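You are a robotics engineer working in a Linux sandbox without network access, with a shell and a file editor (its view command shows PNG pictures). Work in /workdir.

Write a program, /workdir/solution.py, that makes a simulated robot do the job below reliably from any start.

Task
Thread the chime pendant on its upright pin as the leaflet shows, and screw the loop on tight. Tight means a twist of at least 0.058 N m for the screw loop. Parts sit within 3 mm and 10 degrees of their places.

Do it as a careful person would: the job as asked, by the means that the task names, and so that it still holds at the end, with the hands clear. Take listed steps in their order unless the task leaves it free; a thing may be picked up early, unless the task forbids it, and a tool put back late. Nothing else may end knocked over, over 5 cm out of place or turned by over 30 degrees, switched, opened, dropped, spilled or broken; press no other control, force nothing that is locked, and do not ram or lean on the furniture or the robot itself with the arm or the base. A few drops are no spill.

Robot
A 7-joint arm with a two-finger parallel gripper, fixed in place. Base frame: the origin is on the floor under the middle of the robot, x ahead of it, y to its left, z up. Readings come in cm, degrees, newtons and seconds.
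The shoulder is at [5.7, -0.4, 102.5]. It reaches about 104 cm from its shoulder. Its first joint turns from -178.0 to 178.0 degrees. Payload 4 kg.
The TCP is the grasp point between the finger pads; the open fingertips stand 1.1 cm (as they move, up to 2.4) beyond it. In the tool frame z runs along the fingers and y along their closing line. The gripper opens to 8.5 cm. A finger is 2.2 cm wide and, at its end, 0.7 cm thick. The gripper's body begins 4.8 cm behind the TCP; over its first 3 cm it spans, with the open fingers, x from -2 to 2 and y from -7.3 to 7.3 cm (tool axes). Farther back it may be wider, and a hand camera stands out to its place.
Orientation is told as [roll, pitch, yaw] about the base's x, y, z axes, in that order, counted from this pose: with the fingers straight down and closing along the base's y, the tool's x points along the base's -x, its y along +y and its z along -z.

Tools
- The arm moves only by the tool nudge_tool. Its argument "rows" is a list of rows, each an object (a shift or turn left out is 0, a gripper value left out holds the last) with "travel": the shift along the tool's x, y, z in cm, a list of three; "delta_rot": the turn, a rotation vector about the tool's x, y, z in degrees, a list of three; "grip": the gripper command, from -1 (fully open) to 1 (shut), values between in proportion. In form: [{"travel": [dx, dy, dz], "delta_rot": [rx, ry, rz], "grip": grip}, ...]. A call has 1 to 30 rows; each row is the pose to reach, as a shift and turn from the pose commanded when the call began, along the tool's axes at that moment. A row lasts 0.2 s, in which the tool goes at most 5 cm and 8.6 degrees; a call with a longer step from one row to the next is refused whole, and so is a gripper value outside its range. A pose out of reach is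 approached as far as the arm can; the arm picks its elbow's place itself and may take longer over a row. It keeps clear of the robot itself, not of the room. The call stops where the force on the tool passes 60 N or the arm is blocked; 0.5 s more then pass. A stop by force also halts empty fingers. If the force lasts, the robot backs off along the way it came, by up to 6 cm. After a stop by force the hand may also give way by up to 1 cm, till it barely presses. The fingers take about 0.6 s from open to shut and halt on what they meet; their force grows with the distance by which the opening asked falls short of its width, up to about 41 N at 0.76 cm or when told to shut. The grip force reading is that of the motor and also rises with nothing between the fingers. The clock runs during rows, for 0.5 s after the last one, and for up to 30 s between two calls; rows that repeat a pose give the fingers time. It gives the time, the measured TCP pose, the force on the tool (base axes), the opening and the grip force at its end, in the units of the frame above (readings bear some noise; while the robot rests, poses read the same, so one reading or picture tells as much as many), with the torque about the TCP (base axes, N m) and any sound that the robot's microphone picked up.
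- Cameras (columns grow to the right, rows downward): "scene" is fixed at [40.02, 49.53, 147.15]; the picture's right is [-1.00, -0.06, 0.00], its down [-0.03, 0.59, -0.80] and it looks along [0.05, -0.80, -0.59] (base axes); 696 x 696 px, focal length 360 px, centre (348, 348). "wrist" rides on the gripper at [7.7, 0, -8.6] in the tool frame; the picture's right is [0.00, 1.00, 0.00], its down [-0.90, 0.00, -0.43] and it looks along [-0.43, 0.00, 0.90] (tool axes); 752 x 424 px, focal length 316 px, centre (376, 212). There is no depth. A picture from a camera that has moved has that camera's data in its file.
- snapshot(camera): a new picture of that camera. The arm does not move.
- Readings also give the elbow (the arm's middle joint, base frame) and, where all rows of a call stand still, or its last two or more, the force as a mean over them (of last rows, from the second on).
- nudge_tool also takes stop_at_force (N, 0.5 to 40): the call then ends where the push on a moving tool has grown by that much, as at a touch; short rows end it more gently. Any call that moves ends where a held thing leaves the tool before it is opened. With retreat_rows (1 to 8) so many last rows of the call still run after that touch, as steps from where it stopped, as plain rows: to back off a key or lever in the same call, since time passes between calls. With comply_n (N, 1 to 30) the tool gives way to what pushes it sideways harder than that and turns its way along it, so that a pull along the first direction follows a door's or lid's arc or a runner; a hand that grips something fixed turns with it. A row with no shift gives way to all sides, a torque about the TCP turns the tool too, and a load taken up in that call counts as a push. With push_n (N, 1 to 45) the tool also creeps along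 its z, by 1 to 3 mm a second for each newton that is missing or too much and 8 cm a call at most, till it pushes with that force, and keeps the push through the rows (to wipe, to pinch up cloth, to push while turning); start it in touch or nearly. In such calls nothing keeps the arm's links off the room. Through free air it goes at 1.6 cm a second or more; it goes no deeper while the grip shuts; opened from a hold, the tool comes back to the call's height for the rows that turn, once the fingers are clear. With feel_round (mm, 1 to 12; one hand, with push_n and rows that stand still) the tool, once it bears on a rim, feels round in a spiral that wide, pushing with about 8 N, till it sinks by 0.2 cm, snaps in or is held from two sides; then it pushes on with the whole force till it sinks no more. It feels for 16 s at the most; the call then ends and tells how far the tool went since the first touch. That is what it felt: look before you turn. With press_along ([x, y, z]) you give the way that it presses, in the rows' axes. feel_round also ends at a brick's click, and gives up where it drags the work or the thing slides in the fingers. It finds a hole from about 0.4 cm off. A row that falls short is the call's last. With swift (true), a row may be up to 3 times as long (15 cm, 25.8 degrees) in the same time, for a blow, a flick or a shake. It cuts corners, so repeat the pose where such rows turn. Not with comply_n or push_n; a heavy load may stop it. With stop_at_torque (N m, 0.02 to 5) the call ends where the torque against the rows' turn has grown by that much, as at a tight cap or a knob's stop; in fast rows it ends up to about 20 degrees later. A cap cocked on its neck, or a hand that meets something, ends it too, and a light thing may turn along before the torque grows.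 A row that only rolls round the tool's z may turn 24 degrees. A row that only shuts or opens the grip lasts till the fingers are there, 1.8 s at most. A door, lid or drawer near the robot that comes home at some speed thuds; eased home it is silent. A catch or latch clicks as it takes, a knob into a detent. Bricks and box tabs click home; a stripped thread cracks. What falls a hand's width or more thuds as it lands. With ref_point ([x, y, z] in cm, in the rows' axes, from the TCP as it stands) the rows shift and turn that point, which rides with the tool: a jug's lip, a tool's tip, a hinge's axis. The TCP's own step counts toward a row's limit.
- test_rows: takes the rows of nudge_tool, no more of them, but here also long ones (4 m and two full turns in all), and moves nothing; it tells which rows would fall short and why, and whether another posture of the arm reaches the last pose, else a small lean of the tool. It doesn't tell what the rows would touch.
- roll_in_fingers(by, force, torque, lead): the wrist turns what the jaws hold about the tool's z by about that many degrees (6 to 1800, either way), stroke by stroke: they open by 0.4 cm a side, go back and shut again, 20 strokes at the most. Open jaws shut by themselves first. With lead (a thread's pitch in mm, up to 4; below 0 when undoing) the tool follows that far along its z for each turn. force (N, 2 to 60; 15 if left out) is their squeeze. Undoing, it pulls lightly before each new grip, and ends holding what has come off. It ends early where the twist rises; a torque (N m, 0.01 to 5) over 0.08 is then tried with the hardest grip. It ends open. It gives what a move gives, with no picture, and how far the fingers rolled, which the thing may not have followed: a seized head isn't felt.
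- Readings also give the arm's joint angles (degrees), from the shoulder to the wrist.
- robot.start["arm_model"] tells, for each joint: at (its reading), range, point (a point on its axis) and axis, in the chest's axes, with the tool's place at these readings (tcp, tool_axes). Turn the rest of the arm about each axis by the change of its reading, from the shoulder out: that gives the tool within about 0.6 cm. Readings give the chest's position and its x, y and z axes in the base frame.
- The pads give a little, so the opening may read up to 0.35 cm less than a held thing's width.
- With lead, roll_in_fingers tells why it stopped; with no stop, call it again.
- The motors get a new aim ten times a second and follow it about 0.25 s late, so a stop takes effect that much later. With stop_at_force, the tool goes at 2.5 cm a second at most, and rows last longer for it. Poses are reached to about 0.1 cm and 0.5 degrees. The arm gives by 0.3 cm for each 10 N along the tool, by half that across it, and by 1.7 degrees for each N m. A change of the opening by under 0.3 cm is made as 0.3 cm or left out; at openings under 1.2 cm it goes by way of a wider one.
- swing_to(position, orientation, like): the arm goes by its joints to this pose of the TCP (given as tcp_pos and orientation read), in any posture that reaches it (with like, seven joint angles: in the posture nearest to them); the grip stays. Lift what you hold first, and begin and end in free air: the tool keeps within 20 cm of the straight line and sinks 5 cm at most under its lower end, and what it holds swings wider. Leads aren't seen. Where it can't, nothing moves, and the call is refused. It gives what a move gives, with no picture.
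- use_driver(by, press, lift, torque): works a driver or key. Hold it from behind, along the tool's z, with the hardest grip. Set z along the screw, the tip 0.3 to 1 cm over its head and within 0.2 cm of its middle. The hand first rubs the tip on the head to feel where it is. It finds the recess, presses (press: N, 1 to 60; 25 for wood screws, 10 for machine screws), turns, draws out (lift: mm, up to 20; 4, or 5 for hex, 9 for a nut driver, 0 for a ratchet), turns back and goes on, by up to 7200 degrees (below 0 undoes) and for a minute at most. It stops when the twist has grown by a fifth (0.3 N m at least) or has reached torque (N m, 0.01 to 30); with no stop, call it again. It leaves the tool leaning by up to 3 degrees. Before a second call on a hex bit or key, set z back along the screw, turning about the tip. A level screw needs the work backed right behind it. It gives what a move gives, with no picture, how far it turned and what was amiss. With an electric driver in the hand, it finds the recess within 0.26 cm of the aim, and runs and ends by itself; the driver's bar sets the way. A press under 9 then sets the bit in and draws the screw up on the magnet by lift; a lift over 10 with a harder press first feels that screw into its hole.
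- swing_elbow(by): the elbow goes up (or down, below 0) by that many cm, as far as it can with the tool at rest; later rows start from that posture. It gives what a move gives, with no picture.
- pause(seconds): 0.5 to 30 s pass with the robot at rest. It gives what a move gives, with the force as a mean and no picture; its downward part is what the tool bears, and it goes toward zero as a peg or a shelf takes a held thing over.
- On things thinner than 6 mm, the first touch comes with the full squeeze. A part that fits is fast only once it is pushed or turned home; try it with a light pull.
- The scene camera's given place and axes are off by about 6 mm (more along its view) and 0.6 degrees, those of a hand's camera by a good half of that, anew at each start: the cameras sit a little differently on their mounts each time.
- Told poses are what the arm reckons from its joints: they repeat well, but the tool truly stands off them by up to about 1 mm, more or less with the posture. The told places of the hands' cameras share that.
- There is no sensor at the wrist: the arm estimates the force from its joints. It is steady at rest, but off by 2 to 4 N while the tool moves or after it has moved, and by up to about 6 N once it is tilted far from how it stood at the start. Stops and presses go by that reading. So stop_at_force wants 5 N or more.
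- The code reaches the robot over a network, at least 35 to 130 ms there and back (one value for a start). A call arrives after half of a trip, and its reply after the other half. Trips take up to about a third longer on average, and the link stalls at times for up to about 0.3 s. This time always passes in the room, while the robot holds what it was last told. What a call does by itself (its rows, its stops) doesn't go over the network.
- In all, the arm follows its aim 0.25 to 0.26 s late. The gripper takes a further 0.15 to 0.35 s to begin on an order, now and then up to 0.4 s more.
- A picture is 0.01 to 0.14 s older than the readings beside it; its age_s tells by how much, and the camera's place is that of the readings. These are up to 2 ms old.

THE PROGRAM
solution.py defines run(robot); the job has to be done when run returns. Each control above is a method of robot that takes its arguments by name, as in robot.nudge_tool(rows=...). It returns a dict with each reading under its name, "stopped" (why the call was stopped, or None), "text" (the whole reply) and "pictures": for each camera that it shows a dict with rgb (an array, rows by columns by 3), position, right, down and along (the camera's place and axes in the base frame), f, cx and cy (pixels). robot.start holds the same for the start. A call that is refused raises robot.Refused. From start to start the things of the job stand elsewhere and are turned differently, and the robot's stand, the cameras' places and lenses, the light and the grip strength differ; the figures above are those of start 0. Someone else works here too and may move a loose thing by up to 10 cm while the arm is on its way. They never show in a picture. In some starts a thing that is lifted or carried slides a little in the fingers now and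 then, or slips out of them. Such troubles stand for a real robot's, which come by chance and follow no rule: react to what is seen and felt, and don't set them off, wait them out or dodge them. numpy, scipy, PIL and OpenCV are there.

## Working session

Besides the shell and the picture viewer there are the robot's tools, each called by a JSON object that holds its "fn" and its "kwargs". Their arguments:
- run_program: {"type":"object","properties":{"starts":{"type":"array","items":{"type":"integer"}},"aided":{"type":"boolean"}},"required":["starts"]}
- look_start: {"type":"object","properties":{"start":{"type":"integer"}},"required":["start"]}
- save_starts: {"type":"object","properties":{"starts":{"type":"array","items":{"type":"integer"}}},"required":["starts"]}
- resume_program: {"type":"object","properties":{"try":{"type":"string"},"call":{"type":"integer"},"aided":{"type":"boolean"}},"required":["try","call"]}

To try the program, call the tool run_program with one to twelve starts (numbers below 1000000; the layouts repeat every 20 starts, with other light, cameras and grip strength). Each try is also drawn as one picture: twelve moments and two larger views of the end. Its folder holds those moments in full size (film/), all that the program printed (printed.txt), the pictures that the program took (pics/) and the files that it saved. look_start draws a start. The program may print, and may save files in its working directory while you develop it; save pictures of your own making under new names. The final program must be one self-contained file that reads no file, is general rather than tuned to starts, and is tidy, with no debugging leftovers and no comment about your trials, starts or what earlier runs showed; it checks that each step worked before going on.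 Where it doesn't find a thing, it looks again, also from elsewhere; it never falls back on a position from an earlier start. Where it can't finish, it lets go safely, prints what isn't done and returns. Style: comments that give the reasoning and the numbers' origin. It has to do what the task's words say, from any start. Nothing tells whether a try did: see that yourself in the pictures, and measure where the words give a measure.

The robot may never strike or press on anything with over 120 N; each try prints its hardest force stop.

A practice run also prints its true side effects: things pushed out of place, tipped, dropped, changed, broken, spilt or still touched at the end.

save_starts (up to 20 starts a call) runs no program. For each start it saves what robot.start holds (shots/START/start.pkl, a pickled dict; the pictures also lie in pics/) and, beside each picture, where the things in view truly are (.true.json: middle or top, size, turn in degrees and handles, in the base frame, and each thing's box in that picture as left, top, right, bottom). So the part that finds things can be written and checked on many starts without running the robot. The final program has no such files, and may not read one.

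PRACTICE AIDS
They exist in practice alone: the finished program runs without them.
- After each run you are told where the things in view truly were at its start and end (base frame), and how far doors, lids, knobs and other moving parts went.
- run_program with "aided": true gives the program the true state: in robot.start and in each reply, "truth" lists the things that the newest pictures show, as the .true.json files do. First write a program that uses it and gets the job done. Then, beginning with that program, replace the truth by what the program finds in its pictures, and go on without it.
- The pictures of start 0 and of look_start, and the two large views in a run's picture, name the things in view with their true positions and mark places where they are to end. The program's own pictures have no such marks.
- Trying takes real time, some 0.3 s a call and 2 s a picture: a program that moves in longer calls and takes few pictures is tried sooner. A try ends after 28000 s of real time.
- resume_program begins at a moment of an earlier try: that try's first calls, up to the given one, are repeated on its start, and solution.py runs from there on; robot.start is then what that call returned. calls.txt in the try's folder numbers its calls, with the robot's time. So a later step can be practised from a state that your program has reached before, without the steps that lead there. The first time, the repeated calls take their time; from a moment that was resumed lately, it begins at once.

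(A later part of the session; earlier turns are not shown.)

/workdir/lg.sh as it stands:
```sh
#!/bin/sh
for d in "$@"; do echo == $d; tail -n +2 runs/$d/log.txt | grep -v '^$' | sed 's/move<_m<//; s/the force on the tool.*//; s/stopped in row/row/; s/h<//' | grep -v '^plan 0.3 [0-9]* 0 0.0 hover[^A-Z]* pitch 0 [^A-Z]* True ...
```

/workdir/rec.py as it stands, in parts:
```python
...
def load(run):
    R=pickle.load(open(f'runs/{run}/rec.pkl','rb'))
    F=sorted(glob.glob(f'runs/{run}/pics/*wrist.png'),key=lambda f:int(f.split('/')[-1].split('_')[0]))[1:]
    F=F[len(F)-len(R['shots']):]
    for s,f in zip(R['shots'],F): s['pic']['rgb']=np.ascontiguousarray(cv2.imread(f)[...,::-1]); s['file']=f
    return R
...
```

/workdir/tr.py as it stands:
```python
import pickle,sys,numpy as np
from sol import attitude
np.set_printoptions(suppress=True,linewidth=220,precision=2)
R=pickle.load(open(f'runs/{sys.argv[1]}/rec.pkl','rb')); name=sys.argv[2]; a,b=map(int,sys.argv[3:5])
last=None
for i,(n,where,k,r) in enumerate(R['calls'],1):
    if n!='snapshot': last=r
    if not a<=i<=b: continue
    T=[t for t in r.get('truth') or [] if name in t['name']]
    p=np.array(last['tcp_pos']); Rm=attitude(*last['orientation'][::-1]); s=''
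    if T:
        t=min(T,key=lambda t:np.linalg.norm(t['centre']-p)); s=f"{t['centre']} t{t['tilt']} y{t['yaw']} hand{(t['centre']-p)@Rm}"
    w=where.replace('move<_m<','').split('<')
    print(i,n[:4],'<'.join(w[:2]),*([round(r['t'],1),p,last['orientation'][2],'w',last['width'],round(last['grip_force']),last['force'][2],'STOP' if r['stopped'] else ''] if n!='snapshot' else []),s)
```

```bash
cd /workdir && head -qn1 runs/022_*/log.txt | cut -c1-200; ./lg.sh 022_start35 022_start23
```

```text
board Board(centre=array([55.36, -5.06, 91.22]), yaw=-0.048370361328125, balance=array([0.98, 0.97, 0.96])) pin [ 55.5   -5.02 102.32] 0.8 mount [ 0.15 -0.11 -0.15 -0.27 -0.15 -0.39] [-0.06  0.01  0. 
board Board(centre=array([65.4 ,  4.91, 91.24]), yaw=-0.07982635498046875, balance=array([0.94, 0.97, 1.  ])) pin [ 65.54   4.92 102.34] 1.16 mount [-0.03  0.09  0.11 -0.06 -0.03  0.13] [ 0.04 -0.05  
board Board(centre=array([50.31, -5.16, 91.08]), yaw=-0.1961822509765625, balance=array([0.95, 0.98, 0.99])) pin [ 50.45  -5.11 102.18] 1.09 mount [ 0.01 -0.25  0.21  0.15 -0.12  0.2 ] [0.04 0.07 0.  
board Board(centre=array([65.36,  5.05, 91.19]), yaw=0.056282393634319305, balance=array([0.96, 0.98, 0.97])) pin [ 65.51   4.97 102.29] 0.8 mount [-0.65 -0.13  0.13 -0.27 -0.46  0.22] [0.06 0.03 0.  
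board Board(centre=array([50.48,  5.04, 91.21]), yaw=0.03461763635277748, balance=array([1.  , 0.99, 0.92])) pin [ 50.51   5.04 102.31] 1.16 mount [-0.21  0.21 -0.16  0.09 -0.27 -0.1 ] [-0.03 -0.05  0
board Board(centre=array([ 60.56, -10.12,  91.21]), yaw=-0.0128021240234375, balance=array([0.91, 0.98, 1.03])) pin [ 60.58 -10.05 102.31] 1.03 mount [ 0.13 -0.12 -0.36  0.01 -0.09  0.38] [0.04 0.03 0
== 022_start35
plan 0.3 20 0 0.0 hover chime ball [0.01 0.  ] 1.72 grip [-0.03  0.03  2.09] 1.1 1.55 20   stop 109 travel<approaccarry<thread<add [60.56, -10.13, 106.84] [0.3, 0.5, -0.6] 0.89 row 10: the held thing left the tool; the command
MISHAP 109 it slipped out of the fingers
seat -1.99 0.7 False
seat -1.68 0.84 False
seat -1.56 0.88 True
seat -1.67 0.74 True
  short 118 [ 58.6  -7.1 120.5] [ 58.56  -7.18 119.97] [-0.1, 0.4, 124.7] [-7.9, 36.5, -0.4, 25.7, 0.6, 117.5, -47.5]
  short 119 [ 58.6  -7.1 120.5] [ 58.46  -7.07 120.04] [0.0, 0.3, 124.7] [-7.8, 36.5, -0.5, 25.6, 0.6, 117.7, -47.6]
  short 120 [ 58.6  -7.1 120.5] [ 58.42  -7.12 120.16] [-0.5, 0.1, 124.7] [-8.2, 36.3, -0.7, 25.8, 0.2, 117.5, -47.6]
found chime ball [ 69.87 -12.1   90.83] 64 [-0.36  0.82  0.44] 1.26
plan 0.3 190 0 -0.75 hover chime ball [-0.02  0.02] 1.36   stop 147 feel<pick<add [70.56, -12.12, 93.78] [-0.3, 1.1, -0.6] 2.81 row 5: 
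  stop 149 feel<pick<add [70.65, -12.07, 93.52] [-1.0, 1.0, -1.4] 2.81 row 5: 
  stop 151 feel<pick<add [70.67, -12.05, 93.27] [0.3, -0.3, -1.1] 2.81 row 4: 
grip [-0.82  0.12  2.07] 0.65 1.55 20 
MISHAP 155 it has to be set down for a better grip
  short 164 [ 60.7   2.1 120.5] [ 59.26   1.95 120.57] [-1.5, 0.0, 93.4] [-0.8, 36.8, -11.1, 24.6, 7.6, 117.3, -91.0]
  short 165 [ 60.7   2.1 120.5] [ 59.27   1.95 120.54] [-1.5, 0.0, 93.4] [-0.8, 36.8, -11.1, 24.6, 7.6, 117.3, -91.0]
  short 166 [ 60.7   2.1 120.5] [ 59.35   1.91 120.52] [-1.4, 0.0, 92.8] [-0.9, 37.2, -11.5, 24.0, 8.0, 117.7, -91.6]
  short 167 [ 60.7   2.1 120.5] [ 59.34   1.91 120.54] [-1.4, 0.0, 92.8] [-0.9, 37.1, -11.5, 24.0, 8.0, 117.7, -91.6]
MISHAP 167 the arm could not get to where it was needed
found chime ball [60.69  2.85 91.96] 90 [-0.73  0.69  0.01] 1.35
plan 0.3 20 0 0.0 hover chime ball [ 0.   -0.02] 1.39 grip [-0.01  0.06  1.91] 0.86 1.55 18 
MISHAP 189 it has to be set down for a better grip
  short 198 [ 60.6   2.9 120.5] [ 59.16   2.68 120.57] [-1.4, -0.3, 92.7] [5.2, 36.1, 10.4, 25.3, -7.4, 117.5, -87.7]
  short 199 [ 60.6   2.9 120.5] [ 59.17   2.67 120.55] [-1.4, -0.3, 92.7] [5.2, 36.1, 10.3, 25.3, -7.4, 117.5, -87.7]
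found chime ball [60.75  2.83 91.96] 24 [0.26 0.32 0.91] 1.42
plan 0.3 20 0 0.0 hover chime ball [0.08 0.03] 1.33 grip [0.07 0.07 2.11] 1.01 1.58 20 slide 0.00 pitch 0 tip [-0.02 -0.02  0.  ] 1.34   stop 228 feel<thread<add [60.64, -10.01, 105.13] [-1.0, 0.8, 0.6] 1.58 row 6: 
  stop 230 feel<thread<add [60.58, -9.99, 104.84] [0.0, 1.0, 0.1] 1.39 row 8: 
slide 0.26 
MISHAP 233 it moved in the fingers
found chime ball [60.58  2.94 91.89] 26 [0.3  0.32 0.9 ] 1.42
plan 0.3 40 0 0.0 hover chime ball [-0.01 -0.03] 1.51 grip [-0.03  0.08  1.9 ] 0.87 1.55 20 slide -0.02 pitch -13 tip [-0.04 -0.04  0.1 ] 1.35   stop 275 feel<thread<add [60.53, -10.54, 104.97] [0.3, 0.8, 0.1] 1.55 row 7: 
  stop 277 feel<thread<add [60.52, -10.59, 104.98] [0.5, 0.2, -0.1] 1.55 row 7: 
MISHAP 277 it met the tip of the pin
  short 285 [ 60.6   2.8 120.5] [ 60.02   2.73 119.6 ] [-1.2, 0.0, 92.8] [0.6, 38.0, -9.1, 24.0, 6.3, 117.0, -91.9]
  short 286 [ 60.6   2.8 120.5] [ 59.83   2.72 119.85] [-1.1, -0.1, 92.8] [2.6, 37.6, -0.4, 24.0, 0.2, 117.3, -90.0]
  short 287 [ 60.6   2.8 120.5] [ 59.52   2.7  120.61] [-1.9, -0.1, 92.8] [5.8, 36.5, 12.7, 24.6, -8.9, 117.4, -87.1]
  short 288 [ 60.6   2.8 120.5] [ 59.53   2.69 120.6 ] [-1.9, -0.1, 92.8] [5.8, 36.5, 12.7, 24.6, -8.9, 117.4, -87.1]
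MISHAP 288 the arm could not get to where it was needed
found chime ball [60.64  2.9  91.87] 26 [0.22 0.37 0.9 ] 1.43
plan 0.3 50 0 0.0 hover chime ball [-0.04 -0.05] 1.54 grip [-0.12 -0.13  1.86] 0.78 1.55 18 slide -0.02 pitch -18 tip [-0.02 -0.02  0.07] 1.36   stop 320 feel<thread<add [60.4, -10.77, 104.76] [0.9, 0.2, 1.5] 1.55 row 7: 
  short 322 [ 60.3 -10.7 104.3] [ 60.29 -10.69 104.72] [-0.3, -17.7, 75.9] [-26.9, 35.8, -12.2, 59.5, -10.6, 85.9, -86.4]
MISHAP 322 it met the tip of the pin
  short 323 [ 60.3 -10.7 105.9] [ 60.25 -10.73 105.5 ] [0.0, -17.6, 75.8] [-26.7, 35.9, -12.1, 57.9, -10.5, 87.7, -86.9]
  short 331 [ 60.4   2.8 120.5] [ 59.44   2.67 120.56] [-1.8, 0.1, 92.9] [6.2, 36.3, 13.6, 25.2, -9.2, 117.2, -86.7]
  short 332 [ 60.4   2.8 120.5] [ 59.44   2.66 120.55] [-1.8, 0.1, 92.9] [6.2, 36.3, 13.6, 25.2, -9.2, 117.2, -86.7]
  short 333 [ 60.4   2.8 120.5] [ 59.38   2.55 120.59] [-1.7, -0.4, 92.8] [5.1, 36.3, 10.7, 25.0, -7.8, 117.3, -87.4]
  short 334 [ 60.4   2.8 120.5] [ 59.38   2.56 120.58] [-1.7, -0.4, 92.8] [5.1, 36.3, 10.7, 25.0, -7.8, 117.3, -87.4]
MISHAP 334 the arm could not get to where it was needed
found chime ball [60.61  2.84 91.93] 25 [0.21 0.37 0.9 ] 1.41
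plan 0.3 50 0 0.0 hover chime ball [-0.   -0.03] 1.52 grip [ 0.08 -0.14  1.93] 0.84 1.55 20 slide -0.02 pitch -16 tip [-0.01  0.08 -0.06] 1.44   stop 368 feel<thread<add [60.38, -10.35, 104.94] [0.4, 0.3, -0.3] 1.55 row 6: 
  stop 370 feel<thread<add [60.29, -10.42, 104.91] [0.4, 0.0, 0.5] 1.55 row 7: 
MISHAP 370 it met the tip of the pin
== 022_start23
plan 0.3 14 0 0.0 hover luted spacer [0.24 0.03] 1.6 grip [-0.17 -0.03  2.37] 1.53 1.41 18 slide -0.08 pitch 0 tip [ 0.04 -0.    0.  ] 1.39 slide -0.04 slide -0.12 
MISHAP 264 it moved in the fingers
  short 272 [ 65.4  18.8 120.5] [ 58.64  16.61 118.48] [-0.5, -0.1, 107.7] [17.4, 40.4, 0.3, 21.3, -0.3, 117.9, -89.6]
  short 273 [ 65.4  18.8 120.5] [ 58.36  16.52 118.95] [-0.9, -0.3, 107.7] [17.3, 39.5, 0.3, 22.1, -0.5, 117.5, -89.7]
  short 274 [ 65.4  18.8 120.5] [ 58.16  16.51 119.29] [-1.1, 0.1, 107.7] [17.6, 39.1, 0.5, 22.2, -0.2, 117.5, -89.7]
  short 275 [ 65.4  18.8 120.5] [ 58.1   16.44 119.57] [-1.5, -0.1, 107.6] [16.0, 38.8, -5.8, 22.4, 4.1, 117.3, -91.0]
MISHAP 275 the arm could not get to where it was needed
  short 276 [ 58.1  16.4 120.5] [ 57.93  16.42 119.95] [-1.7, -0.1, 107.7] [17.2, 38.5, -0.6, 22.1, 0.3, 117.7, -89.8]
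found fluted spacer [65.53 18.66 91.42] 25 [-0.38  0.17  0.91] 1.68
plan 0.3 20 0 0.0 hover luted spacer [-0.11  0.  ] 1.71   stop 305 grip<pick<add [65.44, 18.64, 94.08] [0.6, -1.2, 1.2] 1.06 row 1: the held thing left the tool; the commande
MISHAP 308 the fingers did not close on its width
  short 309 [ 65.4  18.7 120.5] [ 58.36  16.45 118.61] [0.0, -0.4, 37.2] [17.2, 39.7, 0.0, 22.3, -0.1, 117.6, -160.2]
  short 310 [ 65.4  18.7 120.5] [ 58.21  16.4  118.98] [0.1, -0.8, 37.2] [17.0, 39.2, -0.1, 22.6, -0.4, 117.4, -160.1]
  short 311 [ 65.4  18.7 120.5] [ 58.16  16.4  119.74] [-0.4, -1.6, 37.2] [18.9, 38.7, 7.7, 21.9, -5.9, 117.9, -158.5]
  short 312 [ 65.4  18.7 120.5] [ 58.02  16.22 119.79] [-0.3, -1.6, 37.2] [17.8, 38.4, 3.4, 22.4, -2.7, 117.6, -159.3]
MISHAP 312 the arm could not get to where it was needed
found fluted spacer [65.48 18.7  91.42] 8 [ 0.06 -0.13  0.99] 1.63
plan 0.26 210 0 0.0 hover screw loop [-0.04  0.02] 0.86 grip [-0.02  0.    1.48] 0.86 1.29 14 slide 0.00 pitch 0 tip [ 0.02 -0.03  0.  ] 1.42 slide 0.00 
roll [-0.03  0.16  0.24] [0.7, -0.4, 94.1] False 629.1 
roll [0.02 0.19 0.14] [0.7, 0.9, 94.6] False 688.0 
roll [-0.12  0.19 -0.  ] [0.0, 0.4, 94.6] False 746.8   stop 410 screw<add [65.5, 4.82, 104.28] [-0.3, -1.5, 0.6] 2.01 the twist at the wrist rose to the torque asked for
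roll [-0.02 -0.01 -0.02] [0.7, 0.2, 80.1] True 759.5 
eye (array([0.05, 0.03, 0.06]), np.float64(143.03682548919633), np.float64(1.437107394012978))
twist 0.035; twist 0.045; twist -0.027; twist -0.083; twist 0.155; twist 0.170; 
```

View /workdir/runs/022_start35/film.png

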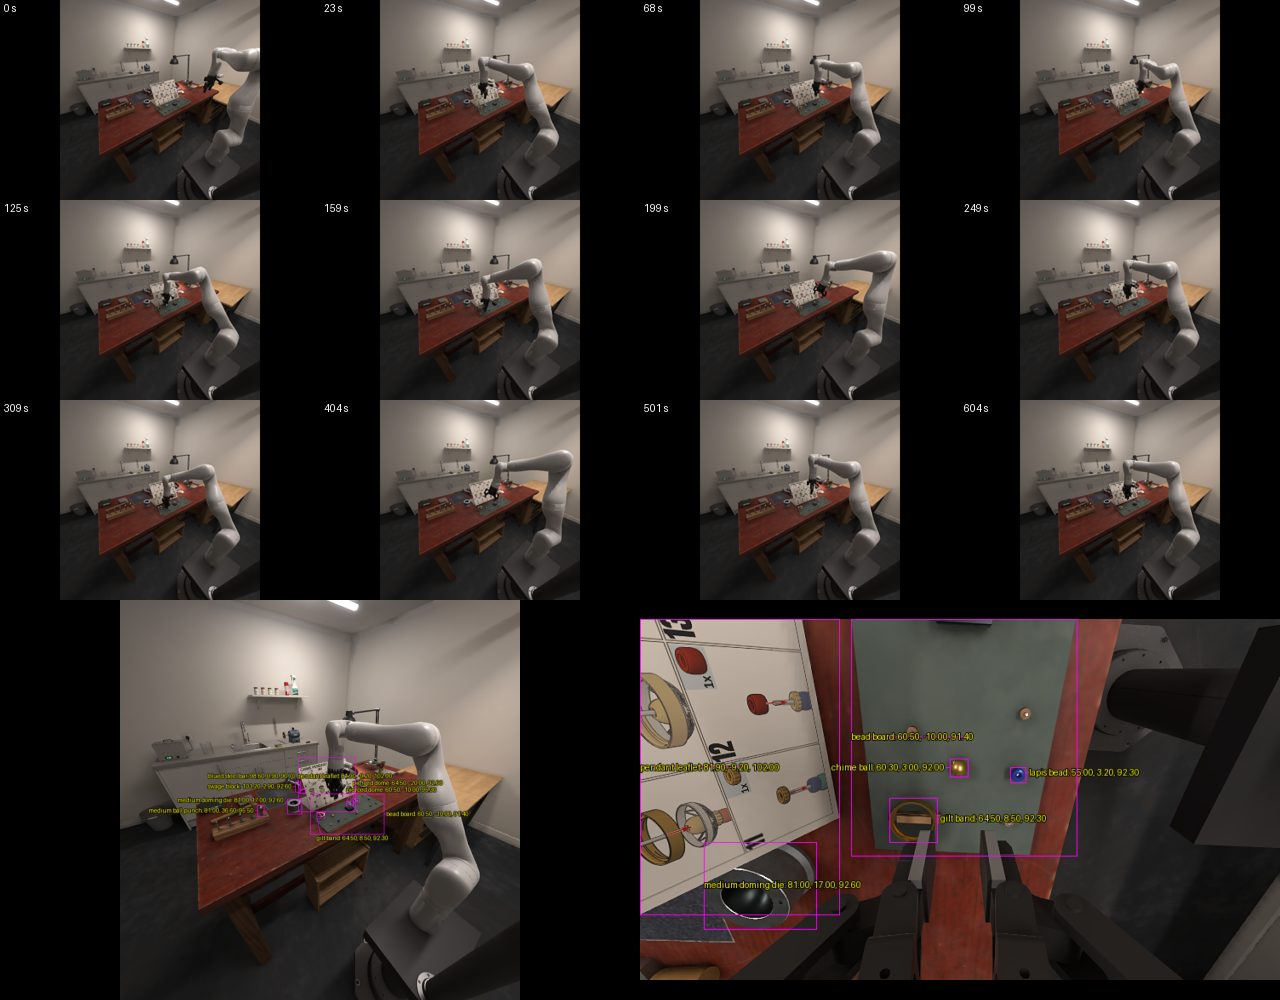

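```bash
cd /workdir && python tr.py 022_start35 "chime ball" 140 300 | grep -v "^[0-9]* test" | grep 'hand\[' | cut -c1-170; python - <<'E'
import pickle
R=pickle.load(open('/workdir/runs/022_start35/rec.pkl','rb'))
for s in R['shots'][:8]:
    for t in s['truth']:
        if 'leaflet' in t['name'] or 'chime' in t['name']: print(t)
    if s['call']>8: break
E
```

```text
140 snap picture<tour [69.8, -12.1, 90.8] t118 y-161.0 hand[ 2.67  0.47 16.07]
{'name': 'chime ball', 'centre': [55.0, 8.5, 92.6], 'size': [1.6, 1.6, 1.4], 'yaw': -90.0, 'tilt': 0, 'foot_top_z': [91.9, 93.3]}
{'name': 'pendant leaflet', 'centre': [79.5, -9.2, 102.0], 'size': [38.0, 17.8, 23.9], 'yaw': -90.0, 'tilt': 0, 'foot_top_z': [90.0, 113.9]}
{'name': 'pendant leaflet', 'centre': [79.5, -9.2, 102.0], 'size': [38.0, 17.8, 23.9], 'yaw': -90.0, 'tilt': 0, 'foot_top_z': [90.0, 113.9]}
{'name': 'chime ball', 'centre': [55.0, 8.5, 92.6], 'size': [1.6, 1.6, 1.4], 'yaw': -90.0, 'tilt': 0, 'foot_top_z': [91.9, 93.3]}
{'name': 'pendant leaflet', 'centre': [79.5, -9.2, 102.0], 'size': [38.0, 17.8, 23.9], 'yaw': -90.0, 'tilt': 0, 'foot_top_z': [90.0, 113.9]}Traceback (most recent call last):
  File "/workdir/tr.py", line 10, in <module>
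    p=np.array(last['tcp_pos']); Rm=attitude(*last['orientation'][::-1]); s=''
               ~~~~^^^^^^^^^^^
KeyError: 'tcp_pos'
```

```bash
cd /workdir && sed -i "s/if n!='snapshot': last=r/if 'tcp_pos' in r and n!='snapshot': last=r/" tr.py; python tr.py 022_start35 "chime ball" 140 380 | grep -v "^[0-9]* test" | grep 'hand\[' | grep -v tour | cut -c1-150
```

```text
Traceback (most recent call last):
  File "/workdir/tr.py", line 14, in <module>
    print(i,n[:4],'<'.join(w[:2]),*([round(r['t'],1),p,last['orientation'][2],'w',last['width'],round(last['grip_force']),last['force'][2],'STOP' if r['stopped'] else ''] if n!='snapshot' else []),s)
                                           ~^^^^^
KeyError: 't'
```

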